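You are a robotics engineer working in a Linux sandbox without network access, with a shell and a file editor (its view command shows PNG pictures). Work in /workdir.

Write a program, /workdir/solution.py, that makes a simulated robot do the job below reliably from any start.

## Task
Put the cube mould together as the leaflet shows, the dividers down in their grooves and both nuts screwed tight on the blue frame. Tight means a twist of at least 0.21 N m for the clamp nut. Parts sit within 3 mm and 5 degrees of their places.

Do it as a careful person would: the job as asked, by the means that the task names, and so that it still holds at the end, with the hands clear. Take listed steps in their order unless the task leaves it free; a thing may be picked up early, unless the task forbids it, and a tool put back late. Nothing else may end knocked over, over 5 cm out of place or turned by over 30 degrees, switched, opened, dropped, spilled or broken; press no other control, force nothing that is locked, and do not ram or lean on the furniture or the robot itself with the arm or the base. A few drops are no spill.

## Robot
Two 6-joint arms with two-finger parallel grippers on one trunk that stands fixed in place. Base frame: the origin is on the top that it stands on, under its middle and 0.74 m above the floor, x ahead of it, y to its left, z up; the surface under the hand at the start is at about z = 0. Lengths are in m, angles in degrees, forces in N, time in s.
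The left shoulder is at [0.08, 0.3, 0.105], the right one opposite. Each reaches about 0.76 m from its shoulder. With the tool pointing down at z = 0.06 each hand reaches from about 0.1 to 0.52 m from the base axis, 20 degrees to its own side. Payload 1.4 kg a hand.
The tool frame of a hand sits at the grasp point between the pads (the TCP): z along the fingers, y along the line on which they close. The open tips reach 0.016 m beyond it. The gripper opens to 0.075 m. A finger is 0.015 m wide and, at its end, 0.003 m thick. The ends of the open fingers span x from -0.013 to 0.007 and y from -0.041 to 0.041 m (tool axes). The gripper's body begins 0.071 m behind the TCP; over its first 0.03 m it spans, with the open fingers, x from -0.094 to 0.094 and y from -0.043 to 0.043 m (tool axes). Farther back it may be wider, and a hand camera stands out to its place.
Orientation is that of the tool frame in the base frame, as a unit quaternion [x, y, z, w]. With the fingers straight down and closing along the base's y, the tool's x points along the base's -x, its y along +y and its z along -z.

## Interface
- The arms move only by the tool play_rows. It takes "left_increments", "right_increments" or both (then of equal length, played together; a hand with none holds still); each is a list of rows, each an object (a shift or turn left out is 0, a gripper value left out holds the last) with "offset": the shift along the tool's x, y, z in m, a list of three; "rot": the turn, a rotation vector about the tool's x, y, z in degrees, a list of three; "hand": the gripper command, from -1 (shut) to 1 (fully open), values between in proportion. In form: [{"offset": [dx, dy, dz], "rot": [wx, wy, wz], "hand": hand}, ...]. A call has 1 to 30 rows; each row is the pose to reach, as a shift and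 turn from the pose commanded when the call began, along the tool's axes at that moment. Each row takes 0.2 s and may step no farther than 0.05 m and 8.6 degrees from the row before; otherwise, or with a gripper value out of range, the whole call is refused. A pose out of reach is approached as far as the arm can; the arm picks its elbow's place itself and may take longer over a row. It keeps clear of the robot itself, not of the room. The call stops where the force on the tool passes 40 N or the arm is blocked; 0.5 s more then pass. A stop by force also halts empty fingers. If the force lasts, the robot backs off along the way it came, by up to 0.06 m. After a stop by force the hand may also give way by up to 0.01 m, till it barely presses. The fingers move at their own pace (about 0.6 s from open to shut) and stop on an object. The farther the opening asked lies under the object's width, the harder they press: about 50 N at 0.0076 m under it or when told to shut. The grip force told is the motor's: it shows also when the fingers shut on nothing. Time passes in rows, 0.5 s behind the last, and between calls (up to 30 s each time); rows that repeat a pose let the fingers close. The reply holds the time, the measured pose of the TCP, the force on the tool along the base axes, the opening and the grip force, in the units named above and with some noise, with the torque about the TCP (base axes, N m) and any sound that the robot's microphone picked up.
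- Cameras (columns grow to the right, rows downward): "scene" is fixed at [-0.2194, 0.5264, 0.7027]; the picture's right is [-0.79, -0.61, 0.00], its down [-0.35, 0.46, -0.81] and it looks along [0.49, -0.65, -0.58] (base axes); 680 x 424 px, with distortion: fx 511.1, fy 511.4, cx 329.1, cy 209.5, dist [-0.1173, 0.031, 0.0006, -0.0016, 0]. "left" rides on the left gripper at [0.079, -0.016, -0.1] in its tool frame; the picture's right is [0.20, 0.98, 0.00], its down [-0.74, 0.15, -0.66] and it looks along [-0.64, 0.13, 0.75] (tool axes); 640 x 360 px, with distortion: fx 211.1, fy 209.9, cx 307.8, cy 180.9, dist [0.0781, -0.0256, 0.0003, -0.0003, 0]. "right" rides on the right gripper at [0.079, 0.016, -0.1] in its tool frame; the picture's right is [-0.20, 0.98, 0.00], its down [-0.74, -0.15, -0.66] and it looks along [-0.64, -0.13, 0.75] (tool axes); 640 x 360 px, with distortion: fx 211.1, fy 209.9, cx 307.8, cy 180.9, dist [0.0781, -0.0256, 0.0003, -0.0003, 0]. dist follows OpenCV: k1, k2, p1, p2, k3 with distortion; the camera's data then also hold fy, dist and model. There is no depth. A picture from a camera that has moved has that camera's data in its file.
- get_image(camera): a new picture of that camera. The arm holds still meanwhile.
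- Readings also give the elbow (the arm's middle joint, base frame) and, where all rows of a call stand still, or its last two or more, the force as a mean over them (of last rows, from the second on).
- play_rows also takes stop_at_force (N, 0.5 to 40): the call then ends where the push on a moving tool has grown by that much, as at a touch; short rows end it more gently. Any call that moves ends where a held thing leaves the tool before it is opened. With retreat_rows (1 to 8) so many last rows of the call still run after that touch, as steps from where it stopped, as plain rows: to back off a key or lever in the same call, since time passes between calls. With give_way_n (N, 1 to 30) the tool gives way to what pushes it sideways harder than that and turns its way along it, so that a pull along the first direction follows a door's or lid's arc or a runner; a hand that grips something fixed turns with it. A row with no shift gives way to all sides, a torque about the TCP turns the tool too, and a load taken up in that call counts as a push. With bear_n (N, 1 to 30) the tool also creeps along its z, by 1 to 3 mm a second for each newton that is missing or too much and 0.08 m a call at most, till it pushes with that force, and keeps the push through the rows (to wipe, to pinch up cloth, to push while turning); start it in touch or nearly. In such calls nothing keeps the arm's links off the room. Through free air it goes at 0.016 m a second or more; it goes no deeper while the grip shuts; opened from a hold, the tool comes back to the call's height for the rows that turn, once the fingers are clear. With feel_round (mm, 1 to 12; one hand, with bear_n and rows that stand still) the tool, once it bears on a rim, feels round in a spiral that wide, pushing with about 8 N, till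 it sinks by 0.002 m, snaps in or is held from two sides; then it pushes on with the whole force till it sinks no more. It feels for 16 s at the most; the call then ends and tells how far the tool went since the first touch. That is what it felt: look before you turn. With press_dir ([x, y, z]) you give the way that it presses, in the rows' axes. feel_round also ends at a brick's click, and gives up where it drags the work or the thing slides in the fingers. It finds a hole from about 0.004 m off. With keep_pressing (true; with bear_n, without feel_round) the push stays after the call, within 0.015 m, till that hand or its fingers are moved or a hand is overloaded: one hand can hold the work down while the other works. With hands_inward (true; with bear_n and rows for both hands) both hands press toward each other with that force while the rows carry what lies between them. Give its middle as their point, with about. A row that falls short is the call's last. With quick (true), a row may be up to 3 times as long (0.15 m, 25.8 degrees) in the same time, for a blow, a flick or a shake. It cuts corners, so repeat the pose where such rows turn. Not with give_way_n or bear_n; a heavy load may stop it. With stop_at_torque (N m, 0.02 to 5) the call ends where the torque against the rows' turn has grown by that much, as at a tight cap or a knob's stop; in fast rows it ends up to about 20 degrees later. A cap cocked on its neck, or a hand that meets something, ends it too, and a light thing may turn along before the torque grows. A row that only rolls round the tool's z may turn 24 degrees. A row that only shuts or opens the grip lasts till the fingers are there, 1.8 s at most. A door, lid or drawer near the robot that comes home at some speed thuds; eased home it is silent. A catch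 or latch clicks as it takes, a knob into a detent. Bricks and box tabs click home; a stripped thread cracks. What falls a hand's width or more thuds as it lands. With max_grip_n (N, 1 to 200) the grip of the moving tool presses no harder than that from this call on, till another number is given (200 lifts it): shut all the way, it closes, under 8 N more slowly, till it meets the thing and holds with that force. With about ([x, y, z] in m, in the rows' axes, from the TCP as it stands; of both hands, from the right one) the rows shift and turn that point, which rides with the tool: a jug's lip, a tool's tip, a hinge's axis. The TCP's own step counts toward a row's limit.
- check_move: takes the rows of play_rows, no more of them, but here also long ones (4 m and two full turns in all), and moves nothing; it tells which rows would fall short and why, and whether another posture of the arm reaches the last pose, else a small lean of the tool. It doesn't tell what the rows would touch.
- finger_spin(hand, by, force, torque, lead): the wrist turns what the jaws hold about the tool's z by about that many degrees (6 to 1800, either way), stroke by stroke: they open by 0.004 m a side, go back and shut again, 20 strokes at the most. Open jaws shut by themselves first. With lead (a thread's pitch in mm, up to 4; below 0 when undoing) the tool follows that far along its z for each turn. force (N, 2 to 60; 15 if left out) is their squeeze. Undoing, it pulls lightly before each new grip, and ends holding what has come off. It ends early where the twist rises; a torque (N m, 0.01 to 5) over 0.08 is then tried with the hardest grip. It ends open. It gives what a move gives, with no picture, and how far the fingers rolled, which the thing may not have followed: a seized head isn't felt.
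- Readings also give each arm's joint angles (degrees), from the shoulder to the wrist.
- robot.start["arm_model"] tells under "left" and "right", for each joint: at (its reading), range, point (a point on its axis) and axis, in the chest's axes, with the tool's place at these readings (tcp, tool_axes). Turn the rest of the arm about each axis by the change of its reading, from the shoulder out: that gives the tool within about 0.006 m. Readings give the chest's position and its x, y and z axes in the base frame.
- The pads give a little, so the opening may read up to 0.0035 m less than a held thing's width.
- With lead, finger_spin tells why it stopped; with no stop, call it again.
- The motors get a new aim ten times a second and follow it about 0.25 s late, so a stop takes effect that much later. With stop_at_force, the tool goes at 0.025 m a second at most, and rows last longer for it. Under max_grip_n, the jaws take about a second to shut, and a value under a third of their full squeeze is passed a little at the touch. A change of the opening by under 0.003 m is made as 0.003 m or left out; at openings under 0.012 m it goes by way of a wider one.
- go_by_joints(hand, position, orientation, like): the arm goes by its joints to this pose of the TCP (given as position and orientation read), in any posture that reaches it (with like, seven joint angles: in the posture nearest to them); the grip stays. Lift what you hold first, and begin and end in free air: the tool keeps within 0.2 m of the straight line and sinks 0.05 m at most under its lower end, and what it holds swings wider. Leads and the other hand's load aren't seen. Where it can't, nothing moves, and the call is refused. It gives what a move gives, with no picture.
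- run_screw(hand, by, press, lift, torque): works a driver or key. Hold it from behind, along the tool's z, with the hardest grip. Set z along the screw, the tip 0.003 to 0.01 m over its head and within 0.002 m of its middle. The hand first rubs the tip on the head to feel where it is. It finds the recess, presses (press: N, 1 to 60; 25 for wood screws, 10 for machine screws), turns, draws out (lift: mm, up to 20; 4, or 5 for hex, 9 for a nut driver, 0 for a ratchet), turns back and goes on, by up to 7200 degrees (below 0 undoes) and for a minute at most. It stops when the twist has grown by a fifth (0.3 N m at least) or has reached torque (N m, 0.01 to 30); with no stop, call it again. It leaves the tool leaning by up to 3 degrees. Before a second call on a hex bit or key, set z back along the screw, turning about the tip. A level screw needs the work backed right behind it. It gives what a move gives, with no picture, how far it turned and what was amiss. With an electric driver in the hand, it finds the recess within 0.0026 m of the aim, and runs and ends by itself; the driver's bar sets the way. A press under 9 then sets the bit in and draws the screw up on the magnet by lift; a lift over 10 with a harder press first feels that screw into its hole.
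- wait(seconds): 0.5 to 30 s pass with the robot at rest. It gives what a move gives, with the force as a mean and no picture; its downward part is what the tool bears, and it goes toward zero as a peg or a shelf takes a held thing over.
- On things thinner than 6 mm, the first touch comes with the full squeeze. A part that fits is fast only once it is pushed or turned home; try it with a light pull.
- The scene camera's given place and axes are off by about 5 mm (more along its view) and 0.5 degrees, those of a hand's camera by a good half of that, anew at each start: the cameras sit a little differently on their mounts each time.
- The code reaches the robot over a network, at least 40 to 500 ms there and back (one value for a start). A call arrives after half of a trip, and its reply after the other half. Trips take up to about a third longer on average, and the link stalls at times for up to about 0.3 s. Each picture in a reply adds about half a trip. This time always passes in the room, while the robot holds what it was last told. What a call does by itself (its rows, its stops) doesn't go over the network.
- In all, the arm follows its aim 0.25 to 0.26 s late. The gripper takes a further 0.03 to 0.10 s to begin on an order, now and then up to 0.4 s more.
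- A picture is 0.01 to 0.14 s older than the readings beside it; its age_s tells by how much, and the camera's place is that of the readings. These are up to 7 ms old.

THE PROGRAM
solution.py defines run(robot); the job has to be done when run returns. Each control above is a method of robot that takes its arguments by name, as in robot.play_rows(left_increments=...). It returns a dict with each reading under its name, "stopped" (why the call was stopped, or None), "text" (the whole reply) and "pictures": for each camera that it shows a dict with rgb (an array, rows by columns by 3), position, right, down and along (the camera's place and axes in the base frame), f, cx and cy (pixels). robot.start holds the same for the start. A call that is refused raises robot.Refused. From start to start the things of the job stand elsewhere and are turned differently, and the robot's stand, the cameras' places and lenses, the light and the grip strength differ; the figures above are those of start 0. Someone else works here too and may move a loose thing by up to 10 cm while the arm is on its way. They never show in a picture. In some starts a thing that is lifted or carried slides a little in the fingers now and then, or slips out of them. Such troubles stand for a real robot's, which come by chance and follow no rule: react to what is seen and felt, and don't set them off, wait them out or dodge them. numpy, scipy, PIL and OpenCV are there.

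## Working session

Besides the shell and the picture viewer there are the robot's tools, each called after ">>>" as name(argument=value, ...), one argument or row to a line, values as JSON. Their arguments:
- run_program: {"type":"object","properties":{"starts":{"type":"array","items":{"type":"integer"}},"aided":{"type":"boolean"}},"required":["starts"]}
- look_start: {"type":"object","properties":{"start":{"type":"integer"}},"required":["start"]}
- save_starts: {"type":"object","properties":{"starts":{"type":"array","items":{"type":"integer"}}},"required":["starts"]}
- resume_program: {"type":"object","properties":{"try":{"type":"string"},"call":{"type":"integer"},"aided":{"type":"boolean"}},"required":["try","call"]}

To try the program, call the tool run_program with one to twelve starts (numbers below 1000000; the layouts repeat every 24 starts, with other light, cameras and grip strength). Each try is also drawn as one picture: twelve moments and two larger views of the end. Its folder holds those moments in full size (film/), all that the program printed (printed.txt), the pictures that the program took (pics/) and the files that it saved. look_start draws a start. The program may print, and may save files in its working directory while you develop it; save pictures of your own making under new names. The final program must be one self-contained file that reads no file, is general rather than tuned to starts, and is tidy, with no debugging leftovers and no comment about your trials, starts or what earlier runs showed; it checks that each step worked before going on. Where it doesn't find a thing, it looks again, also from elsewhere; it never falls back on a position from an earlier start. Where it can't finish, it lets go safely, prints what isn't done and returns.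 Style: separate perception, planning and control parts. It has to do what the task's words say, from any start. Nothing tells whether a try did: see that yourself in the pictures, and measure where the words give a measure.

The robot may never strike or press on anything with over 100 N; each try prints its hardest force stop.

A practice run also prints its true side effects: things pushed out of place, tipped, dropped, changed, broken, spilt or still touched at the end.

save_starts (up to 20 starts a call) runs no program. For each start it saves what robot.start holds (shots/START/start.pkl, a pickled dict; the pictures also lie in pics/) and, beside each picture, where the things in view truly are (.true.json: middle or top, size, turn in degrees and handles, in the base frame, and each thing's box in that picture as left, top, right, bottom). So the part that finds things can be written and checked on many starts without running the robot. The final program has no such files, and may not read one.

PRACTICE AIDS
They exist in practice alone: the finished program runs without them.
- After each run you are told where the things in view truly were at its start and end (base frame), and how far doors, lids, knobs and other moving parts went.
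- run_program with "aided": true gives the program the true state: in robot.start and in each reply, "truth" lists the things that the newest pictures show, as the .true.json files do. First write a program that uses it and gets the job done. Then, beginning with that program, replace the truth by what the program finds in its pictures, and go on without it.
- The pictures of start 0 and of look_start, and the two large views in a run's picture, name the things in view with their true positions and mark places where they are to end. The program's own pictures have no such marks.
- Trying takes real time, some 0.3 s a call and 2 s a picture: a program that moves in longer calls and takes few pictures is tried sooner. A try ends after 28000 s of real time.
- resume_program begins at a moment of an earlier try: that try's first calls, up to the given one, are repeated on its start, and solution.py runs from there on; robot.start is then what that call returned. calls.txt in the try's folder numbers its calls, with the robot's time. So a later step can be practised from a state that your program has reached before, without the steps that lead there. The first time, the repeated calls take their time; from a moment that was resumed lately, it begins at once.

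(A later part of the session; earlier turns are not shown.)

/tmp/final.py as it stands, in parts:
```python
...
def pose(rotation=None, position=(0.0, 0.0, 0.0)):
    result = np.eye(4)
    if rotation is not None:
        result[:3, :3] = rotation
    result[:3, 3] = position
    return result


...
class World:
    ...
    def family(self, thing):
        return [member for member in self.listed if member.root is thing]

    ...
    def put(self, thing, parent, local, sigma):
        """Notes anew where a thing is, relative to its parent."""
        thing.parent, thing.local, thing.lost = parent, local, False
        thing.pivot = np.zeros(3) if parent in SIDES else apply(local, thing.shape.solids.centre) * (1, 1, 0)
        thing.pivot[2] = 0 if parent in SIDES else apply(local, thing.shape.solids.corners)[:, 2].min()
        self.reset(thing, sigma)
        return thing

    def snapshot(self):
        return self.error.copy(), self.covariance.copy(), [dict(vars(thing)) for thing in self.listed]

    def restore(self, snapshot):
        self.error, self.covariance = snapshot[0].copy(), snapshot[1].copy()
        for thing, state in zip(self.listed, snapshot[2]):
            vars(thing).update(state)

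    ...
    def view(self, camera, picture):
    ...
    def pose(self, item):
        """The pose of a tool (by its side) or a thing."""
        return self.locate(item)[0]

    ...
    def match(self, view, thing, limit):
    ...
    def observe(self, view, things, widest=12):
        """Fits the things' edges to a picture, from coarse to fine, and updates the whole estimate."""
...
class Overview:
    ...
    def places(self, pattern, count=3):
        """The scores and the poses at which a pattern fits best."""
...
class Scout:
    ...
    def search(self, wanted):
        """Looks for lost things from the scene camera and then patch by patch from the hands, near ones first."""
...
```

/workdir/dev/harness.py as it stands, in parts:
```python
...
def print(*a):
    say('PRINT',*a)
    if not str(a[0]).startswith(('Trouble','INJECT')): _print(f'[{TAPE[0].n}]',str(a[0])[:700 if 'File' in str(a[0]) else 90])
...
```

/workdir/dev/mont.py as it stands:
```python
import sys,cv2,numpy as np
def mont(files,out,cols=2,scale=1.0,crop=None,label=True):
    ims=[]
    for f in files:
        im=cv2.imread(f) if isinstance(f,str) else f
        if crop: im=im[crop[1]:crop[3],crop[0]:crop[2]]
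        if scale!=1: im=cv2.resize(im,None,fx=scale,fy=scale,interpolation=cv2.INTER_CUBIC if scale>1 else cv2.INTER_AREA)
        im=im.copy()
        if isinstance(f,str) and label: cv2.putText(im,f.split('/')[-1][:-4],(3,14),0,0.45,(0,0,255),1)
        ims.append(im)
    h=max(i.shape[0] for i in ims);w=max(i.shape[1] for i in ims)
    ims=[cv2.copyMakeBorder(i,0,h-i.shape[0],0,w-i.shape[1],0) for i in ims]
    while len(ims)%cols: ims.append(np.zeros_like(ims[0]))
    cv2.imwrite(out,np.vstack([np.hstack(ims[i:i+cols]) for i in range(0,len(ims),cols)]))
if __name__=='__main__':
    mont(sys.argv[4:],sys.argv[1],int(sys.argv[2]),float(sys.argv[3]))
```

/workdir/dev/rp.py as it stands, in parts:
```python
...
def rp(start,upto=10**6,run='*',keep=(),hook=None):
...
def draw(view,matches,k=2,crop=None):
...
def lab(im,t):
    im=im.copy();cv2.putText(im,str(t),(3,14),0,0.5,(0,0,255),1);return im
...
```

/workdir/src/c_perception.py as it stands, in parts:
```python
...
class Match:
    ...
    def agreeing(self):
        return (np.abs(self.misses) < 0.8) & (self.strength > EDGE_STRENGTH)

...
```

```bash
cd /workdir; cat src/c_perception.py; sed -n 1,261p src/d_search.py
```

```text
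# ======================================================================================
# Perception: pictures
# ======================================================================================

def wood_colour(rgb):
    """The colour of the lit table top in a picture, or None if too little of it shows."""
    pixels = rgb[::4, ::4].reshape(-1, 3).astype(float) + 1
    green, blue = pixels[:, 1] / pixels[:, 0], pixels[:, 2] / pixels[:, 0]
    warm = (green > 0.68) & (green < 0.97) & (blue > 0.38) & (blue < 0.8) & (blue < 0.86 * green) & (pixels[:, 0] > 60)
    if warm.mean() < 0.04:
        return None
    pixels = pixels[warm & (blue < np.percentile(blue[warm], 20) + 0.06)]
    return np.median(pixels[pixels[:, 0] >= np.percentile(pixels[:, 0], 40)], axis=0)


class View:
    """One picture with its lens; the colours are counted against the wood of the table."""

    def __init__(self, camera, picture, wood, gap):
        self.camera, self.gap = camera, gap
        self.told = pose(np.array([picture["right"], picture["down"], picture["along"]]).T, picture["position"])
        self.told[:3, :3] = Rotation.from_matrix(self.told[:3, :3]).as_matrix()
        self.focal = np.array([picture["f"], picture.get("fy", picture["f"])])
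        self.centre = np.array([picture["cx"], picture["cy"]])
        self.lens = np.array(picture.get("dist", np.zeros(5)), float)
        self.colours = (picture["rgb"] / wood).astype(np.float32)
        self.glare = picture["rgb"][..., 0] >= 245
        grey = cv2.cvtColor(picture["rgb"], cv2.COLOR_RGB2GRAY).astype(np.float32)
        grain = grey - cv2.GaussianBlur(grey, (0, 0), 1.3)
        self.softened = self.colours - (grain[..., None] / wood).astype(np.float32)
        self.size = np.array(self.colours.shape[1::-1])
        self.widest = 1.15 * np.sum((self.size / 2 / self.focal) ** 2)
        self.tints = {}

    def tint(self, name):
        if name not in self.tints:
            colours = self.softened if name == "brass" else self.colours
            self.tints[name] = cv2.GaussianBlur(colours @ np.float32(TINTS[name]), (0, 0), 0.6)
        return self.tints[name]

    def project(self, points):
        """Pixels of points given in the camera's frame; far outside the picture if they are not in view."""
        depth = np.maximum(points[:, 2], 1e-3)
        x, y = points[:, 0] / depth, points[:, 1] / depth
        square = x * x + y * y
        capped = np.minimum(square, self.widest)
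        k1, k2, p1, p2, k3 = self.lens
        gain = 1 + capped * (k1 + capped * (k2 + capped * k3))
        x, y = (x * gain + 2 * p1 * x * y + p2 * (capped + 2 * x * x),
                y * gain + 2 * p2 * x * y + p1 * (capped + 2 * y * y))
        pixels = np.c_[x, y] * self.focal + self.centre
        pixels[(points[:, 2] < 0.01) | (square > self.widest)] = -1e4
        return pixels

    def rays(self, pixels):
        """The directions in the camera's frame in which these pixels look."""
        flat = cv2.undistortPoints(((pixels - self.centre) / self.focal)[:, None], np.eye(3), self.lens)
        return np.c_[flat[:, 0], np.ones(len(pixels))]

    def contains(self, pixels, border=3):
        return ((pixels > border) & (pixels < self.size - 1 - border)).all(1)

    def find_edges(self, tint, pixels, normals, reach):
        """Where within reach along each normal the tint falls off most steeply, and by how much."""
        steps = np.arange(-reach.max() - 1, reach.max() + 1.25, 0.5)
        line = pixels[:, None] + normals[:, None] * steps[:, None]
        across = normals[:, None, ::-1] * (0.8, -0.8)
        profile = sum(cv2.remap(self.tint(tint), (line + side * across).astype(np.float32), None, cv2.INTER_CUBIC,
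                                borderMode=cv2.BORDER_REPLICATE) for side in (-1, 0, 1)) / 3
        fall = profile[:, :-2] - profile[:, 2:]
        before, here, after, steps = fall[:, :-2], fall[:, 1:-1], fall[:, 2:], steps[2:-2]
        nearness = 1 - 0.6 * (steps / reach[:, None]) ** 2
        merit = np.where((here >= before) & (here >= after) & (nearness >= 0.4), here * nearness, 0)
        best = np.arange(len(pixels)), merit.argmax(1)
        bend = np.minimum(before[best] - 2 * here[best] + after[best], -1e-6)
        offsets = steps[best[1]] + np.clip(0.25 * (before[best] - after[best]) / bend, -0.5, 0.5)
        return offsets, np.where(merit[best] > 0, here[best], 0)


# ======================================================================================
# Perception: the estimate of the arms' errors and of the things' poses
# ======================================================================================

def spread(shift, angle):
    """Standard deviations of a pose from millimetres and degrees, each one number or three."""
    return np.r_[np.broadcast_to(shift, 3) * MM, np.broadcast_to(angle, 3) * DEG]


def resting(shift, angle):
    return spread((shift, shift, 0.15), (0.05, 0.05, angle))


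ARM_ERRORS = {"foot": spread(5, (1, 1, 0.5)), "zero": np.array([1.5, 1.5, 1.5, 3, 3, 3]) * DEG,
              "play": np.array([0.2, 0.15, 0.15, 0.25, 0.25, 0.25]) * DEG, "mount": spread(2.5, 0.35)}
# In pixels: the noise of one edge sample, and how much all edges of a thing may swell or shrink together.
EDGE_NOISE, EDGE_SWELL = 0.3, 0.3
EDGE_STRENGTH = 0.035
SEARCH_STEPS = (35, 22, 12, 7, 4, 2.5, 2)


class Thing:
    """A thing whose pose is kept relative to what carries it: the table (None), a hand or another thing."""

    def __init__(self, shape):
        self.shape = shape
        self.parent, self.local, self.pivot = None, np.eye(4), np.zeros(3)
        self.lost, self.fallen, self.pinch = True, False, None

    @property
    def root(self):
        """The thing that this one sits in, or else itself."""
        return self.parent.root if isinstance(self.parent, Thing) else self


class Match:
    """The edges of one thing as found in one picture."""

    def __init__(self, thing, edges, normals, found, strength):
        self.thing, self.edges, self.normals, self.found, self.strength = thing, edges, normals, found, strength
        self.misses = np.full(len(edges), np.inf)

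    @property
    def agreeing(self):
        return (np.abs(self.misses) < 0.8) & (self.strength > EDGE_STRENGTH)

    @property
    def share(self):
        return self.agreeing.mean() if len(self.edges) else 0.0


class World:
    """A Kalman filter over named blocks of errors: of the arms, the cameras and the things."""

    def __init__(self):
        self.slots, self.error, self.covariance = {}, np.zeros(0), np.zeros((0, 0))
        self.listed, self.joints, self.gaps, self.wood = [], {}, {}, {}
        self.fingers = Thing(None)
        self.table, self.room, self.floor = None, None, 0.0
        self.parking, self.refused = {}, {side: [] for side in SIDES}
        self.reset(self.fingers, spread(1, 1))
        self.reset("scene", spread((5, 5, 9), 0.5))
        for side, (name, sigma) in itertools.product(SIDES, ARM_ERRORS.items()):
            self.reset((side, name), sigma)
        for camera in SIDES + ("scene",):
            self.reset((camera, "fringe"), np.full(len(TINTS), 0.25))

    def reset(self, block, sigma):
        if block not in self.slots:
            self.slots[block] = np.arange(len(sigma)) + len(self.error)
            self.error = np.pad(self.error, (0, len(sigma)))
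            self.covariance = np.pad(self.covariance, (0, len(sigma)))
        self.fade(block, 0.0, sigma)

    def fade(self, block, keep, sigma):
        """Keeps that share of what is known of a block and adds new uncertainty."""
        slots = self.slots[block]
        self.error[slots] *= keep
        self.covariance[slots] *= np.reshape(keep, (-1, 1))
        self.covariance[:, slots] *= keep
        self.covariance[slots, slots] += sigma ** 2

    def loosen(self, block, sigma):
        self.fade(block, 1.0, sigma)

    def value(self, block):
        return self.error[self.slots[block]]

    @property
    def things(self):
        """The things whose places are known."""
        return [thing for thing in self.listed if not thing.root.lost]

    def load(self, side):
        """The thing in a hand, or None."""
        return next((thing for thing in self.things if thing.parent == side), None)

    def family(self, thing):
        return [member for member in self.listed if member.root is thing]

    def add(self, shape):
        """Lists a thing that has yet to be found."""
        self.listed.append(Thing(shape))
        self.reset(self.listed[-1], spread(1, 1))
        return self.listed[-1]

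    def put(self, thing, parent, local, sigma):
        """Notes anew where a thing is, relative to its parent."""
        thing.parent, thing.local, thing.lost = parent, local, False
        thing.pivot = np.zeros(3) if parent in SIDES else apply(local, thing.shape.solids.centre) * (1, 1, 0)
        thing.pivot[2] = 0 if parent in SIDES else apply(local, thing.shape.solids.corners)[:, 2].min()
        self.reset(thing, sigma)
        return thing

    def snapshot(self):
        return self.error.copy(), self.covariance.copy(), [dict(vars(thing)) for thing in self.listed]

    def restore(self, snapshot):
        self.error, self.covariance = snapshot[0].copy(), snapshot[1].copy()
        for thing, state in zip(self.listed, snapshot[2]):
            vars(thing).update(state)

    def note_joints(self, side, joints):
        """The play of a joint is forgotten as the joint moves on."""
        travel = np.abs(joints - self.joints.get(side, joints))
        keep = np.exp(-np.minimum(travel / (4 * DEG), 0.25) - np.linalg.norm(travel) / (40 * DEG))
        self.fade((side, "play"), keep, ARM_ERRORS["play"] * np.sqrt(1 - keep ** 2))
        self.joints[side] = joints

    def view(self, camera, picture):
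        wood = wood_colour(picture["rgb"])
        self.wood[camera] = self.wood.get(camera, np.array([180.0, 150.0, 105.0])) if wood is None else wood
        view = View(camera, picture, self.wood[camera], self.gaps.get(camera))
        if camera in SIDES:
            view.joints = arm_joints(camera, view.told @ inverse(MOUNT[camera]))
            self.note_joints(camera, view.joints)
        return view

    def true_frames(self, side, joints):
        """Where the arm's joints and tool really are when the motors read these angles."""
        foot = nudge(self.value((side, "foot")), FOOT[side])
        angles = joints + self.value((side, "zero")) + self.value((side, "play"))
        return [foot @ frame for frame in arm_frames(side, angles)]

    def joints_for(self, side, tool):
        """The motor angles that really bring the tool to this pose, or None."""
        angles = arm_joints(side, inverse(nudge(self.value((side, "foot")), FOOT[side])) @ tool)
        return None if angles is None else angles - self.value((side, "zero")) - self.value((side, "play"))

    def pose(self, item):
        """The pose of a tool (by its side) or a thing."""
        return self.locate(item)[0]

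    def local_pose(self, thing):
        return nudge(self.value(thing), thing.pivot) @ thing.local

    def locate(self, item):
        """The pose of a tool or a thing, and its twist per unit of each error."""
        if item is None:
            return np.eye(4), np.zeros((6, len(self.error)))
        if item in SIDES:
            slope = np.zeros((6, len(self.error)))
            *frames, tool = self.true_frames(item, self.joints[item])
            axes = np.array([frame[:3, :3] @ axis for frame, axis in zip(frames, JOINT_AXES)])
            screws = np.c_[np.cross([frame[:3, 3] for frame in frames], axes), axes].T
            slope[:, self.slots[item, "zero"]] = slope[:, self.slots[item, "play"]] = screws
            slope[:, self.slots[item, "foot"]] = twists(np.eye(3), FOOT[item])
            return tool, slope
        parent, slope = self.locate(item.parent)
        slope[:, self.slots[item]] = twists(parent[:3, :3], apply(parent, item.pivot + self.value(item)[:3]))
        return parent @ self.local_pose(item), slope

    def doubt(self, thing, side):
        """The standard deviation of a thing's place as an arm has it, in the worst direction."""
        frame, slope = self.locate(thing)
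        slope = slope - self.locate(side)[1]
        slope[:, self.slots[side, "play"]] = 0
        slope = slope[:3] + np.cross(slope[3:].T, frame[:3, 3]).T
        return np.sqrt(np.linalg.eigvalsh(slope @ self.covariance @ slope.T)[-1])

    def locate_camera(self, view):
        if view.camera in SIDES:
            tool, slope = self.locate(view.camera)
            block, told = (view.camera, "mount"), tool @ MOUNT[view.camera]
        else:
            block, told, slope = "scene", view.told, np.zeros((6, len(self.error)))
        camera = told @ nudge(self.value(block))
        slope[:, self.slots[block]] = twists(camera[:3, :3], camera[:3, 3])
        return camera, slope

    def hidden(self, view, eye, points, ignored=(), margin=1.2 * MM):
        """Which points are hidden from the eye by the robot or by a known thing."""
        blockers = [(thing.shape.solids, self.pose(thing), margin) for thing in self.things if thing not in ignored]
        blockers += [(solids, np.eye(4), margin + 5 * MM) for solids in BODY]
        hidden = np.zeros(len(points), bool)
        for side in SIDES:
            frames = self.true_frames(side, self.joints[side])
            rows = arm_balls(frames)
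            if side == view.camera or self.load(side):
                blockers += [(FINGER, frames[-1] @ finger, margin + 0.6 * MM)
                             for finger in finger_poses(self.gaps[side])]
                blockers += [(PALM, frames[-1], margin + 2 * MM)]
                rows = rows[:UPPER_ARM_BALLS] if side == view.camera else link_balls(frames)
            hidden |= balls_hide(rows + (0, 0, 0, margin + 6 * MM), points, eye[:3, 3])
        sights = unit(points - eye[:3, 3])
        for solids, frame, margin in blockers:
            towards = apply(frame, solids.centre) - eye[:3, 3]
            near = (np.linalg.norm(np.cross(sights, towards), axis=1) < solids.radius + 2 * margin) & ~hidden
            if near.any():
                local = inverse(frame)
                hidden[near] = solids.hide(apply(local, points[near]), apply(local, eye[:3, 3]), margin)
        return hidden

    def visible_edges(self, view, thing):
        """The edge samples of a thing that should show in the picture, thinned to the picture's grain."""
        camera, frame = self.locate_camera(view)[0], self.pose(thing)
        edges, eye = thing.shape.edges, apply(inverse(frame), camera[:3, 3])
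        sight = unit(eye - edges[:, :3])
        face, flank = (sight * edges[:, 6:9]).sum(1), (sight * edges[:, 9:12]).sum(1)
        edges = edges[np.choose(edges[:, 13].astype(int), [face * flank < 0, face > 0.12, True])]
        pixels = view.project(apply(inverse(camera) @ frame, edges[:, :3]))
        _, first = np.unique((pixels // 2) @ (1, 4096) + edges[:, 12] / 8, return_index=True)
< truncated lines 302-350 >
... gradient = information.copy(), information @ (prior - self.error)
                for match in matches:
                    pixels, _, slope = self.linearise(view, match.thing, match.edges, match.normals)
                    match.misses = ((match.found - pixels) * match.normals).sum(1)
                    weights = np.clip(match.strength / EDGE_STRENGTH - 0.7, 0, 2) / 2
                    weights *= (1 + (match.misses / tolerance / 1.5) ** 2) ** -2
                    weights /= (1 + weights.sum() / 80) * max(EDGE_NOISE, limit / 10) ** 2
                    common = weights / (weights.sum() + EDGE_SWELL ** -2)
                    normal += slope.T @ ((slope - common @ slope) * weights[:, None])
                    gradient += slope.T @ ((match.misses - common @ match.misses) * weights)
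                self.error = self.error + np.linalg.solve(normal, gradient)
        self.covariance = np.linalg.inv(normal)
        self.covariance = (self.covariance + self.covariance.T) / 2
        return matches


# ======================================================================================
# Perception: finding things on the table
# ======================================================================================

CELL = 4 * MM
WOOD, DARK, LIGHT, BLUE, BRASS = 1, 2, 4, 8, 16
COLOURS = {BASE: DARK, FRAME: BLUE, HOLDER: DARK, WALL: LIGHT, NUT: DARK, DIVIDER: BRASS}
TABLE_X, TABLE_Y = np.arange(-0.24, 1.0, CELL), np.arange(-0.92, 0.88, CELL)
GOOD_SCORE = 0.45
# By how much more of its edges a thing has to agree before it is taken to be turned half round.
HALF_TURN_ODDS = {WALL: 0.02, BASE: 0.2, HOLDER: 0.2}
Fit = collections.namedtuple("Fit", "merit score share place snapshot")


def lattice(xs, ys):
    return np.stack(np.meshgrid(xs, ys, indexing="ij"), axis=-1).reshape(-1, 2)


def some(points, count):
    return points[np.random.default_rng(0).permutation(len(points))[:count]]


PATCHES = np.array([middle + lattice(*[np.linspace(-0.08, 0.08, 5)] * 2)
                    for middle in lattice(np.arange(0.06, 0.75, 0.11), np.arange(-0.66, 0.67, 0.11))
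                    if min(np.linalg.norm(middle - FOOT[side][:2]) for side in SIDES) < 0.68])


class Probes:
    """Points (x, y) at which certain colours should show.

    They lie at a height. Probes beside a thing face outward, and lie on the table where they face the eye.
    """

    def __init__(self, points, height, colours, outward=None):
        self.points, self.height, self.colours, self.outward = points, height, colours, outward


class Pattern:
    """How a thing on the table looks: probes on it, and probes on the bare table round it."""

    def __init__(self, yaws, on, around):
        self.yaws, self.parts = np.array(yaws) * DEG, (on, around)


@functools.cache
def standing_pattern(shape, load_colours):
    """The pattern of a thing that stands on the table, with things of these colours on it."""
    bodies = sorted(shape.solids.bodies, key=lambda body: -body[:, 2].max())
    corners = np.vstack(bodies)
    low, high = corners.min(0) - 0.014, corners.max(0) + 0.014
    points = lattice(np.arange(low[0], high[0], 2 * MM), np.arange(low[1], high[1], 2 * MM))
    (outside, tops, edge_tops, facing) = np.full(len(points), np.inf), *np.zeros((3, len(points)))
    for body in bodies:
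        sides = ConvexHull(body[:, :2]).equations
        distances = points @ sides[:, :2].T + sides[:, 2]
        distance, top = distances.max(1), round(body[:, 2].max(), 3)
        tops[(distance < max(-4.5 * MM, 0.6 * distance.min())) & (outside > 0)] = top
        nearer = distance < outside - 1e-6
        edge_tops[nearer] = top
        facing[nearer] = (np.arctan2(sides[:, 1], sides[:, 0]) / (45 * DEG)).round()[distances.argmax(1)][nearer] % 8
        outside = np.minimum(outside, distance)
    inner, ring = some(np.flatnonzero(tops), 60), some(np.flatnonzero((outside > 5 * MM) & (outside < 12 * MM)), 60)
    on = [Probes(points[inner[tops[inner] == top]], top, COLOURS[shape] | load_colours) for top in set(tops[inner])]
    around = [Probes(points[ring[(edge_tops[ring] == top) & (facing[ring] == way)]], top, WOOD | load_colours,
                     way * 45 * DEG) for top, way in set(zip(edge_tops[ring], facing[ring]))]
    return Pattern([0] if shape is NUT else range(0, 180, 3), on, around)


@functools.cache
def leaflet_pattern():
    def row(xs, up, colours):
        points = apply(BOARD, [(x, up, 0) for x in xs])
        return Probes(points[:, :2], points[0, 2], colours)
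    across, picture = np.linspace(-0.2, 0.2, 11), np.linspace(0.07, 0.185, 10)
    paper = [row(across, 0.01, LIGHT), row(across[[0, 1, 2, 3, 5, 6, 10]], 0.128, LIGHT), row(across[6:], 0.275, LIGHT)]
    ink = [row(picture, 0.042, DARK | BLUE), row(picture, 0.08, DARK | BLUE),
           row(np.linspace(-0.06, 0.03, 8), 0.07, DARK | BLUE), row(np.linspace(-0.175, -0.115, 5), 0.185, DARK)]
    return Pattern(range(0, 360, 3), paper + ink, [Probes(lattice(across, (-0.108, -0.118)), 0.0, WOOD)])


class Overview:
    """A picture laid out over the table, without the parts that the robot and the known things hide."""

    def __init__(self, world, view):
        self.view, self.eye, self.maps = view, world.locate_camera(view)[0], {}
        colours = cv2.GaussianBlur(view.colours, (0, 0), 0.6)
        light = colours.mean(2)
        cool = (colours[..., 2] - colours[..., 0]) / (light + 0.05)
        self.kinds = np.select([cool > 0.8, cool < -0.3, light < 0.36, cool < 0.18, light < 0.7],
                               [BLUE, BRASS, DARK, WOOD, DARK], LIGHT)
        self.grid = [(np.arange(size // 3) + 0.5) * size / (size // 3) - 0.5 for size in view.size]
        self.rays = view.rays(lattice(*self.grid)) @ self.eye[:3, :3].T
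        hidden = world.hidden(view, self.eye, self.spots(0.0), margin=3 * MM)
        self.clear = self.image(~hidden & (-unit(self.rays)[:, 2] > 0.25))

    def spots(self, height):
        """Where the rays of a grid of pixels meet a level plane."""
        return self.eye[:3, 3] + self.rays * (self.eye[2, 3] - height) / np.maximum(-self.rays[:, 2:], 0.05)

    def image(self, values):
        """An image from values on that grid."""
        return cv2.resize(np.float32(values).reshape(len(self.grid[0]), -1).T, tuple(self.view.size))

    def sample(self, image, cells, height=0.0):
        """What an image holds at these cells (rows, columns, x and y) of a level plane."""
        points = np.c_[cells.reshape(-1, 2), np.full(cells.size // 2, height)]
        pixels = self.view.project(apply(inverse(self.eye), points)).astype(np.float32)
        return cv2.remap(image, pixels.reshape(cells.shape), None, cv2.INTER_LINEAR)

    def shows(self, patches):
        """Which patches of the table show almost whole, and from near enough."""
        if not len(patches):
            return np.zeros(0, bool)
        near = np.linalg.norm(patches.mean(1) - self.eye[:2, 3], axis=1) < 0.0022 * self.view.focal[0]
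        return near & (self.sample(self.clear, patches).mean(1) > 0.85)

    def evidence(self, height, colours, outward=None):
        """A map of the table: 1 where these colours show, negative where others do, and 0 where nothing does."""
        key = height, colours, outward
        if key not in self.maps and outward is None:
            image = np.where(self.kinds & colours, 1, -1.5).astype(np.float32) * self.clear
            self.maps[key] = self.sample(image, lattice(TABLE_X, TABLE_Y).reshape(len(TABLE_X), -1, 2), height)
        elif key not in self.maps:
            x, y = np.cos(outward * DEG), np.sin(outward * DEG)
            beyond = (TABLE_X[:, None] - self.eye[0, 3]) * x + (TABLE_Y - self.eye[1, 3]) * y > 0
            self.maps[key] = np.where(beyond, self.evidence(height, colours), self.evidence(0.0, colours))
        return self.maps[key]

    def places(self, pattern, count=3):
        """The scores and the poses at which a pattern fits best."""
        border = int(max(np.hypot(*probes.points.T).max() for part in pattern.parts for probes in part) / CELL) + 2
        rows, columns = len(TABLE_X) - 2 * border, len(TABLE_Y) - 2 * border
        best, yaws = np.zeros((2, rows, columns), np.float32)
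        for yaw in pattern.yaws:
            score = np.ones_like(best)
            for part in pattern.parts:
                total = np.zeros_like(best)
                for probes in part:
                    outward = None if probes.outward is None else round((probes.outward + yaw) / DEG / 15) % 24 * 15
                    evidence = self.evidence(probes.height, probes.colours, outward)
                    for row, column in (probes.points @ turn(Z * yaw)[:2, :2].T / CELL).round().astype(int) + border:
                        total += evidence[row:row + rows, column:column + columns]
                score *= np.maximum(total, 0) / sum(len(probes.points) for probes in part)
            yaws[score > best] = yaw
            best = np.maximum(best, score)
        for _ in range(count):
            row, column = np.unravel_index(best.argmax(), best.shape)
            if best[row, column] < GOOD_SCORE ** 2:
                break
            yield (np.sqrt(best[row, column]),
                   flat_pose(TABLE_X[row + border], TABLE_Y[column + border], yaws[row, column]))
            best[max(row - 3, 0):row + 4, max(column - 3, 0):column + 4] = 0


def find_table(world, view):
    """The pose of the table's top: the rectangle that covers most of the wood in a picture, and little else."""
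    cells, step, half = lattice(TABLE_X[::2], TABLE_Y[::2]), 0.01, 1.4
    evidence = np.maximum(Overview(world, view).evidence(0.0, WOOD)[::2, ::2].ravel(), -0.5)
    size, fits = tuple(round(length / step) for length in TABLE_SIZE[::-1]), []
    for yaw in np.arange(-90, 90) * DEG:
        turned = cells @ turn(Z * yaw)[:2, :2]
        sums = np.histogram2d(*turned.T, round(2 * half / step), [(-half, half)] * 2, weights=evidence)[0]
        sums = cv2.boxFilter(sums, -1, size, normalize=False, borderType=cv2.BORDER_CONSTANT)
        x, y = np.array(np.unravel_index(sums.argmax(), sums.shape)) * step - half
        fits.append((sums.max(), flat_pose(0, 0, yaw) @ flat_pose(x, y, 0)))
    return max(fits, key=lambda fit: fit[0])[1]


def pattern_of(world, thing):
    if thing.shape is LEAFLET:
        return leaflet_pattern()
    return standing_pattern(thing.shape, sum({COLOURS[member.shape] for member in world.family(thing)[1:]}))


def agreement(matches):
    """The share of the expected edges that show; it counts for less where few are expected."""
    return sum(match.agreeing.sum() for match in matches) / max(15, sum(len(match.edges) for match in matches))


def refuted(matches, least=0.5):
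    """Whether a picture speaks against the poses of these things."""
    return sum(len(match.edges) for match in matches) >= 10 and agreement(matches) < least


def well_seen(world, view, thing):
    """Whether a picture shows most of a thing, from near."""
    eye, points = world.locate_camera(view)[0], apply(world.pose(thing), some(thing.shape.edges[:, :3], 60))
    shown = view.contains(view.project(apply(inverse(eye), points)))
    shown &= ~world.hidden(view, eye, points, world.family(thing))
    sight = eye[:3, 3] - points.mean(0)
    if thing.shape is LEAFLET:
        return shown.mean() > 0.7
    return shown.mean() > 0.85 and np.linalg.norm(sight) < 0.36 and unit(sight)[2] > 0.6


def within_robot(shape, place):
    """Whether a thing at this place would reach well into the robot's columns."""
    points = moved_balls(raised(place, 0.03), shape.balls)
    return min(solids.clearance(points, 0.0) for solids in BODY) < -0.025


def spot(world, view, thing, guess=None):
    """Looks for a thing on the table in one picture, also near a guessed pose.

    Returns the share of its edges that agree, or 0 if it was not found.
    """
    thing.lost = True
    overview, before = Overview(world, view), world.snapshot()
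    period = DEG if thing.shape is NUT else 2 * np.pi if thing.shape is LEAFLET else np.pi
    yaw = yaw_of(thing.local if guess is None else guess)
    places = [(score, spun(place, period * round((yaw - yaw_of(place)) / period)), 0.0)
              for score, place in overview.places(pattern_of(world, thing)) if not within_robot(thing.shape, place)]
    places += [(0.72, guess, 0.04)] * (guess is not None)

    def tried(score, place, bonus):
        world.restore(before)
        world.put(thing, None, place, resting(40, 0.1 if thing.shape is NUT else 15))
        pixel = np.linalg.norm(overview.eye[:3, 3] - place[:3, 3]) / view.focal[0]
        share = agreement(world.observe(view, world.family(thing), np.clip(0.014 / pixel, 7, 22)))
        return Fit(share + bonus + 0.1 * score, score, share, world.pose(thing), world.snapshot())
    ways = [(0, 0)] + [(np.pi, HALF_TURN_ODDS.get(thing.shape))] * (thing.shape in HALF_TURN_ODDS)
    fits = [tried(score, spun(place, way), bonus - odds) for score, place, bonus in places for way, odds in ways]
    best = max(fits, default=None, key=lambda fit: fit.merit * (fit.score * fit.share > 0.3))
    if best and thing.shape is WALL and best.share < 0.85:
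        fits += [tried(best.score, best.place @ flat_pose(shift, 0, way), -0.01 - odds)
                 for shift in (-0.012, -0.006, 0.006, 0.012) for way, odds in ways]
    best = max((fit for fit in fits if fit.score * fit.share > 0.45), default=None, key=lambda fit: fit.merit)
    world.restore(best.snapshot if best else before)
    return best.share if best else 0.0


# ======================================================================================
# Perception: the thing in a hand
# ======================================================================================

SLIDES = [spread((x, 0, z), (0, angle, 0)) for x in (0, -9, 9) for z in (0, 7) for angle in (0, -11, 11, -24, 24)]


def fit_load(world, view, thing, sigma):
    """Fits a thing in a hand to that hand's picture, and tells whether it shows there.

    The thing may have slid by about sigma, but this is only believed if the picture clearly calls for it.
    """
    before, slots = world.snapshot(), world.slots[thing]
    best, chosen = 0.6, None
    for slide in SLIDES:
        world.restore(before)
        world.error[slots] += slide
        world.loosen(thing, sigma)
        matches = world.observe(view, [thing], 22)
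        if not slide.any() and not refuted(matches):
            change, block = world.error[slots] - before[0][slots], np.ix_(slots, slots)
            if change @ np.linalg.solve(world.covariance[block] + before[1][block], change) < 6:
                world.restore(before)
                world.loosen(thing, sigma / 10)
                world.observe(view, [thing], 22)
            return True
        if agreement(matches) > best:
            best, chosen = agreement(matches), world.snapshot()
    world.restore(chosen or before)
    return chosen is not None
```

```bash
cd /workdir; export OMP_NUM_THREADS=1; sed -n 300,352p src/c_perception.py; cat > /tmp/a.py <<'E'
import sys;sys.path.insert(0,'/workdir/dev')
from rp import *
ns,job,fits,L=rp(96052,151,'036',keep=(20,22,24,26,148,150))
ims=[]
for n in (20,22,24,26,148,150):
    print(n,[(sum(m.agreeing.sum() for m in M),sum(len(m.edges) for m in M)) for v,M in fits[n]])
    c=[(v,M) for v,M in fits[n] if any(m.thing is job.base for m in M)]
    v,M=c[0] if n in (22,24,26,148) else max(c,key=lambda x:ns['agreement'](x[1]))
    ims.append(lab(draw(v,M,1),n))
mont(ims,'/workdir/pics/m.png',2)
E
python3 /tmp/a.py
```

```text
        pixels = view.project(apply(inverse(camera) @ frame, edges[:, :3]))
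        _, first = np.unique((pixels // 2) @ (1, 4096) + edges[:, 12] / 8, return_index=True)
        edges = edges[first[view.contains(pixels[first])]]
        if thing is self.fingers:
            return edges
        edges = edges[~thing.shape.solids.hide(edges[:, :3], eye, -0.4 * MM)]
        in_front = edges[:, :3] + 3 * MM * unit(eye - edges[:, :3])
        return edges[~self.hidden(view, camera, apply(frame, in_front), [thing])]

    def linearise(self, view, thing, edges, normals=None):
        """Expected pixels of edge samples, their outward normals, and how they move with the errors."""
        (camera, camera_slope), (frame, thing_slope) = self.locate_camera(view), self.locate(thing)
        relative = inverse(camera) @ frame
        points = apply(relative, edges[:, :3])
        pixels = view.project(points)
        rates = np.stack([view.project(points + axis * 1e-5) - pixels for axis in np.eye(3)], axis=2) / 1e-5
        if normals is None:
            def seen(directions):
                return np.einsum("nij,nj->ni", rates, directions @ relative[:3, :3].T)
            normals = unit(seen(edges[:, 3:6]))[:, ::-1] * (1, -1)
            outward = edges[:, 9:12] + edges[:, 6:9] * (edges[:, 13:14] == OUTLINE)
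            normals *= np.where((seen(outward) * normals).sum(1) < 0, -1, 1)[:, None]
        pull = np.einsum("ni,nij->nj", normals, rates) @ camera[:3, :3].T
        slope = np.c_[pull, np.cross(apply(frame, edges[:, :3]), pull)] @ (thing_slope - camera_slope)
        fringe = self.slots[view.camera, "fringe"][edges[:, 12].astype(int)]
        slope[np.arange(len(edges)), fringe] = 1
        return pixels + normals * self.error[fringe, None], normals, slope

    def observe_fingers(self, view):
        """Finds out how the camera sits on its hand from the open fingers in its picture."""
        self.fingers.shape = fingers_shape(view.gap)
        self.observe(view, [self.put(self.fingers, view.camera, np.eye(4), spread(0.15, 0.1))])

    def match(self, view, thing, limit):
        edges = self.visible_edges(view, thing)
        pixels, normals, slope = self.linearise(view, thing, edges)
        reach = np.clip(3 * np.sqrt(((slope @ self.covariance) * slope).sum(1)) + 1, 2, limit)
        offsets, strength = np.zeros((2, len(edges)))
        for tint in np.unique(edges[:, 12]).astype(int):
            chosen = edges[:, 12] == tint
            offsets[chosen], strength[chosen] = view.find_edges(TINT_NAMES[tint], pixels[chosen], normals[chosen],
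                                                                reach[chosen])
        return Match(thing, edges, normals, pixels + normals * offsets[:, None], strength)

    def observe(self, view, things, widest=12):
        """Fits the things' edges to a picture, from coarse to fine, and updates the whole estimate."""
        prior, information = self.error.copy(), np.linalg.inv(self.covariance)
        for limit in [limit for limit in SEARCH_STEPS if limit <= widest]:
            matches = [self.match(view, thing, limit) for thing in things]
            for tolerance in (limit / 2, limit / 4, max(limit / 8, 0.4)):
                normal, gradient = information.copy(), information @ (prior - self.error)
                for match in matches:
                    pixels, _, slope = self.linearise(view, match.thing, match.edges, match.normals)
20 [(np.int64(52), 185), (np.int64(61), 186), (np.int64(57), 186), (np.int64(95), 185), (np.int64(95), 185), (np.int64(87), 185), (np.int64(89), 185), (np.int64(123), 185), (np.int64(124), 184), (np.int64(78), 79)]
22 [(np.int64(141), 149), (np.int64(79), 79)]
24 [(np.int64(150), 171), (np.int64(76), 79), (np.int64(42), 56), (np.int64(48), 60), (np.int64(42), 56), (np.int64(46), 58), (np.int64(49), 61), (np.int64(42), 55), (np.int64(50), 61), (np.int64(43), 58), (np.int64(48), 61), (np.int64(42), 56), (np.int64(49), 61), (np.int64(42), 56)]
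26 [(np.int64(128), 150), (np.int64(75), 78), (np.int64(69), 87), (np.int64(71), 89), (np.int64(69), 88), (np.int64(73), 96), (np.int64(72), 88), (np.int64(73), 91), (np.int64(74), 89), (np.int64(74), 91), (np.int64(82), 97), (np.int64(75), 89), (np.int64(78), 99), (np.int64(82), 94), (np.int64(14), 41)]
148 [(np.int64(345), 534), (np.int64(78), 470), (np.int64(78), 478), (np.int64(70), 475), (np.int64(74), 480), (np.int64(26), 485), (np.int64(29), 483), (np.int64(301), 534), (np.int64(300), 533)]
150 [(np.int64(64), 74), (np.int64(64), 74), (np.int64(280), 453), (np.int64(45), 535), (np.int64(38), 539), (np.int64(224), 497), (np.int64(218), 501), (np.int64(44), 486), (np.int64(49), 482), (np.int64(283), 451), (np.int64(278), 450)]
```

View /workdir/pics/m.png

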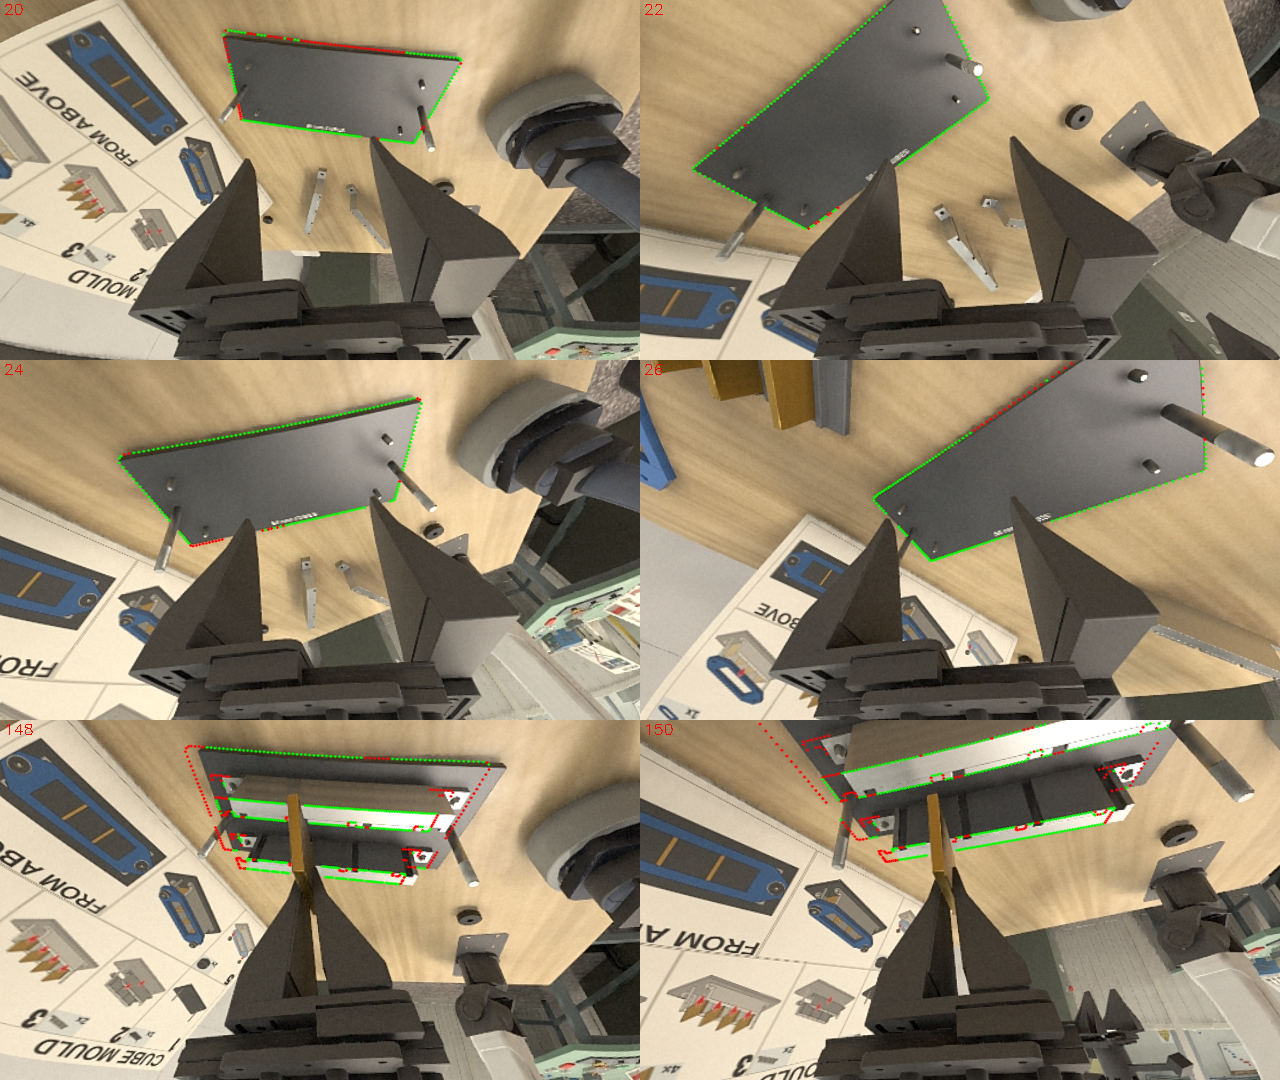

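```bash
cd /workdir; export OMP_NUM_THREADS=1; cat dev/harness.py; cat > /tmp/a.py <<'E'
import sys,time;sys.path.insert(0,'/workdir/dev')
from rp import *
def hook(ns,R):
    sp=ns['spot']
    def spot(world,view,thing,guess=None):
        if thing.shape is ns['BASE'] and R.n in (20,148,150,155):
            b=world.snapshot()
            s=sp(world,view,thing,guess);a=world.snapshot()
            P=world.pose(thing) if s else guess
            print(R.n,'share',round(s,2),P[:2,3].round(3))
            world.restore(b);thing.lost=True;ov=ns['Overview'](world,view)
            print('  places',[(round(float(sc),2),p[:2,3].round(3),round(ns['yaw_of'](p)*57.3)) for sc,p in ov.places(ns['pattern_of'](world,thing))])
            for dx,dy in [(0,0),(-.012,0),(-.006,0),(.006,0),(.012,0),(0,.004),(0,-.004)]:
                world.restore(b);place=P@ns['flat_pose'](dx,dy,0)
                world.put(thing,None,place,ns['resting'](40,15))
                pixel=np.linalg.norm(ov.eye[:3,3]-place[:3,3])/view.focal[0];t=time.time()
                sh=ns['agreement'](world.observe(view,world.family(thing),np.clip(0.014/pixel,7,22)))
                print('   ',dx,dy,round(sh,2),world.pose(thing)[:2,3].round(4),round(0.014/pixel,1),round(time.time()-t,2))
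            world.restore(a);return s
        return sp(world,view,thing,guess)
    ns['spot']=spot
ns,job,fits,L=rp(96052,156,'036',hook=hook)
E
python3 /tmp/a.py
```

```text
# ---- development only ----
import pickle, time, traceback, zlib
np.set_printoptions(precision=2,suppress=True,linewidth=200)
class Tape:
    def __init__(s,robot):
        s.robot=robot;s.Refused=robot.Refused;s.start=robot.start;s.log=[('start',{},robot.start)];s.truth=robot.start.get('truth');s.n=0
    def __getattr__(s,name):
        def call(**kw):
            s.n+=1
            try: rep=getattr(s.robot,name)(**kw)
            except s.Refused as e:
                s.log.append((name,kw,('refused',str(e))));raise
            s.log.append((name,kw,rep))
            if rep.get('truth'): s.truth=rep['truth']
            snd=[l for l in rep.get('text','').split('\n') if 'sound' in l or 'heard' in l]
            if snd: say('SOUND',snd)
            ln=[l for l in rep.get('text','').split('\n') if 'leant' in l or 'ramm' in l]
            if ln and not getattr(LOG,'x',0) and sum('LEANT' in l for l in LOG)<3: print('LEANT',ln[0])
            return rep
        return call
    def dump(s): pickle.dump(s.log,open('tape.pkl','wb'))
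def e6(A,B):
    d=inverse(B)@A;return np.r_[d[:3,3]/MM,turn_of(d)/DEG].round(1)
LOG=[];TAPE=[None];_print=print
def say(*a): LOG.append(f'[{TAPE[0].n}] '+' '.join(str(x) for x in a))
def print(*a):
    say('PRINT',*a)
    if not str(a[0]).startswith(('Trouble','INJECT')): _print(f'[{TAPE[0].n}]',str(a[0])[:700 if 'File' in str(a[0]) else 90])
def wrapm(cls,name,before=None,after=None):
    f=getattr(cls,name)
    def g(s,*a,**k):
        if before: say(name,before(s,*a,**k))
        r=f(s,*a,**k)
        if after: say(' ',name,after(s,r,*a,**k))
        return r
    setattr(cls,name,g)
def P3(F): return f'({F[0,3]:.3f},{F[1,3]:.3f},{F[2,3]:.3f},{yaw_of(F)/DEG:.0f})'
def ms(M): return ' '.join(f'{m.thing.shape.name}:{m.agreeing.sum()}/{len(m.edges)}' for m in M)
_spot=spot
def spot(w,v,t,guess=None):
    r=_spot(w,v,t,guess)
    if r or guess is not None: say('  spot',v.camera,t.shape.name,r and P3(w.pose(t)),r and ms([w.last.get(t)] if w.last.get(t) else []),'' if guess is None or not r else e6(w.pose(t),guess))
    return r
World.last={}
_obs=World.observe
def obs(s,v,things,widest=12):
    M=_obs(s,v,things,widest);s.lastM=M;return M
World.observe=obs
wrapm(Scout,'check_base',None,lambda s,r,v,others=(),widest=12:ms(s.world.lastM)+' '+' '.join(str(np.r_[s.world.value(t)[:3]/MM,s.world.value(t)[3:]/DEG].round(1)) for t in others))
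_fl=fit_load
def fit_load(w,v,t,sigma):
    r=_fl(w,v,t,sigma);say('  load',r,ms(w.lastM),np.r_[w.value(t)[:3]/MM,w.value(t)[3:]/DEG][[0,2,4]].round(1));return r
wrapm(Scout,'search',lambda s,w:[t.shape.name for t in w],lambda s,r,w:[t.shape.name for t in s.missing])
wrapm(Scout,'calibrate',None,lambda s,r,side:(side,(s.world.value((side,'zero'))/DEG).round(1)))
wrapm(Job,'hold',lambda s,t:f'{t.thing.shape.name} {t.grasp.side} cost {t.cost:.1f} -> {"base" if t.goal.parent else "table"} {P3(t.goal.local)} up {t.goal.local[2,:3].round(0)}')
wrapm(Job,'take_up',lambda s,t,g,v:f'{t.shape.name} {g.side} lean {tilt_of(s.world.pose(t)@v@g.tool)/DEG:.0f} at {g.tool[:3,3]/MM} width {g.pinch.width/MM:.0f} fallen {t.fallen}',lambda s,r,t,g,v:(lambda a:f'gap {a.gap} sag {a.sag[:3]/MM} F {a.force} M {a.moment}')(s.arms[g.side]))
wrapm(Job,'close_on',None,lambda s,r,a,t,g,tool:f'{r} gap {a.gap} miss {e6(a.tool,tool)}')
wrapm(Job,'hand_over',lambda s,h:f'{h.giving.side} cost {h.cost:.1f} {P3(h.frame)}',lambda s,r,h:'done')
_ff=find_fallen
def find_fallen(w,S):
    r=_ff(w,S);c=None if r is None else apply(r,S[0].shape.solids.centre)
    say('find_fallen',len(S),'none' if r is None else f'{S[0].shape.name} {(c/MM).round(0)} up {r[2,:3]} '+str([(np.array(u["centre"])*1000).round(0).tolist()+[u.get("tilt")] for u in TAPE[0].truth or [] if np.linalg.norm(u["centre"]-c)<0.03 and S[0].shape.name in u["name"]]));return r
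_ms=mean_sign
def mean_sign(S,F):
    r=_ms(S,F);say('  sign',len(S),round(r,2));return r
wrapm(Job,'work_in',None,lambda s,r,a,entry,feet,level,*x:f'{r} depth {s.depths(a,feet,level)/MM} miss {e6(s.world.pose(a.load),entry)} F {a.force}')
wrapm(Job,'press_down',None,lambda s,r,a,f:f'miss {e6(s.world.pose(a.load),f)} F {a.force}')
wrapm(Job,'put_in',None,lambda s,r,a,p:f'{p.shape.name} {e6(s.world.local_pose(p.thing),p.local)}')
wrapm(Job,'reach_for',None,lambda s,r,n:f'{r[0].side} span {4*len(r[1])-4} lean {tilt_of(r[1][0])/DEG:.0f}')
wrapm(Job,'run_down',None,lambda s,r,n,g:r)
wrapm(Job,'tighten',None,lambda s,r,n:(r,s.twists.get(n)))
_run=run
def run(robot):
    TAPE[0]=robot=Tape(robot);t0=time.process_time()
    try: _run(robot)
    except Exception: print(traceback.format_exc()[-700:])
    finally:
        say('cpu',round(time.process_time()-t0));open('log.txt','w').write('\n'.join(LOG)+'\n');robot.dump()
20 share 0.66 [ 0.21 -0.11]
  places [(0.79, array([ 0.24, -0.1 ]), 159), (0.67, array([ 0.25, -0.1 ]), 162), (0.64, array([ 0.22, -0.09]), 162)]
    0 0 0.25 [ 0.26 -0.12] 9.1 0.05
    -0.012 0 0.21 [ 0.22 -0.08] 9.1 0.04
    -0.006 0 0.23 [ 0.26 -0.12] 9.1 0.04
    0.006 0 0.27 [ 0.23 -0.08] 9.1 0.04
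    0.012 0 0.35 [ 0.27 -0.11] 9.1 0.04
    0 0.004 0.36 [ 0.28 -0.11] 9.0 0.04
    0 -0.004 0.17 [ 0.19 -0.09] 9.1 0.04
148 share 0.0 [ 0.24 -0.1 ]
  places [(0.78, array([ 0.26, -0.05]), 156), (0.75, array([ 0.24, -0.05]), 162), (0.73, array([ 0.21, -0.04]), 162)]
    0 0 0.56 [ 0.24 -0.1 ] 11.0 0.09
    -0.012 0 0.95 [ 0.23 -0.09] 11.0 0.09
    -0.006 0 0.57 [ 0.24 -0.09] 11.0 0.09
    0.006 0 0.48 [ 0.25 -0.1 ] 11.0 0.1
    0.012 0 0.46 [ 0.26 -0.1 ] 10.9 0.1
    0 0.004 0.67 [ 0.24 -0.1 ] 10.9 0.1
    0 -0.004 0.06 [ 0.24 -0.11] 11.0 0.1
150 share 0.63 [ 0.25 -0.1 ]
  places [(0.82, array([ 0.26, -0.05]), 147), (0.77, array([ 0.26, -0.04]), 162), (0.74, array([ 0.25, -0.05]), 168)]
    0 0 0.63 [ 0.25 -0.1 ] 13.6 0.19
    -0.012 0 0.9 [ 0.24 -0.1 ] 13.5 0.19
    -0.006 0 0.9 [ 0.24 -0.1 ] 13.6 0.18
    0.006 0 0.57 [ 0.25 -0.1 ] 13.6 0.19
    0.012 0 0.54 [ 0.26 -0.11] 13.6 0.2
    0 0.004 0.62 [ 0.25 -0.1 ] 13.5 0.19
    0 -0.004 0.62 [ 0.25 -0.1 ] 13.7 0.18
155 share 0.0 [ 0.25 -0.1 ]
  places [(0.76, array([ 0.25, -0.06]), 156), (0.73, array([ 0.25, -0.05]), 162), (0.72, array([ 0.27, -0.08]), 141)]
    0 0 0.6 [ 0.25 -0.1 ] 13.7 0.17
    -0.012 0 0.91 [ 0.23 -0.1 ] 13.6 0.17
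    -0.006 0 0.92 [ 0.23 -0.1 ] 13.7 0.17
    0.006 0 0.57 [ 0.25 -0.1 ] 13.7 0.16
    0.012 0 0.54 [ 0.26 -0.11] 13.7 0.17
    0 0.004 0.6 [ 0.25 -0.1 ] 13.6 0.16
    0 -0.004 0.61 [ 0.25 -0.1 ] 13.8 0.16
```

```bash
cd /workdir; cat > /tmp/s.py <<'E'
import glob,re
for d in sorted(glob.glob('runs/03[2-6]_start*')+glob.glob('runs/031_start*')+glob.glob('runs/027_start*')):
    try: log=open(d+'/log.txt').read().split('\n')
    except: continue
    out=[];n=0;sp=[]
    for l in log:
        if 'calibrate' in l:
            n+=1
            if n==2: break
        m=re.search(r'check_base base:(\d+)/(\d+)',l)
        if m: out.append(int(m[1])/max(int(m[2]),1))
        m=re.search(r'spot (left|right) base .*(\[.*\])',l)
        if m: sp.append(l[:100])
    low=[]
    for l in log:
        if 'check_base base' in l:
            a=re.findall(r':(\d+)/(\d+)',l);g=sum(int(x) for x,y in a);t=sum(int(y) for x,y in a)
            if t>=30 and g/t<0.75: low.append(int(re.match(r'\[(\d+)',l)[1]))
    if min(out)<0.88 or sp or len(low)>3: print(d[5:],[round(x,2) for x in out],sp,len(low),low[:8])
E
python3 /tmp/s.py
```

```text
027_start145 [1.0, 1.0, 1.0, 0.85, 1.0, 0.95, 1.0, 1.0] [] 0 []
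027_start148 [1.0, 1.0, 1.0, 1.0, 0.52, 1.0, 0.21, 0.99] ['[20]   spot right base (0.237,-0.092,-0.000,160)  [  8.8 -12.7   0.    0.    0.    3.3]', '[24]   spot right base (0.236,-0.096,-0.000,157)  [ 0.5 -0.5 -0.  -0.   0.   0.6]'] 2 [20, 24]
027_start152 [0.99, 0.99, 0.83, 0.99, 0.8, 0.65, 1.0, 0.59] ['[45]   spot right base (0.269,0.114,-0.000,161)  [-23.5  -7.6  -0.    0.   -0.    0.7]'] 6 [40, 45, 368, 395, 421, 503]
027_start153 [1.0, 1.0, 0.99, 1.0, 0.68, 0.99, 1.0, 1.0] ['[20]   spot right base (0.247,-0.032,0.000,-99)  [ -9.1 -14.    0.    0.1  -0.  178. ]'] 1 [20]
027_start154 [1.0, 1.0, 0.98, 0.91, 0.3, 1.0, 1.0, 0.97] ['[26]   spot right base (0.289,-0.057,-0.000,72)  [ 2.3  5.8 -0.  -0.   0.  -0.1]'] 1 [26]
031_start170 [1.0, 1.0, 0.94, 0.96, 1.0, 0.93, 1.0, 1.0] ['[23]   spot right base (0.399,0.224,0.000,22)  [-0.9  1.3  0.  -0.   0.   0.2]'] 1 [458]Traceback (most recent call last):
  File "/tmp/s.py", line 19, in <module>
    if min(out)<0.88 or sp or len(low)>3: print(d[5:],[round(x,2) for x in out],sp,len(low),low[:8])
       ~~~^^^^^
ValueError: min() iterable argument is empty
```

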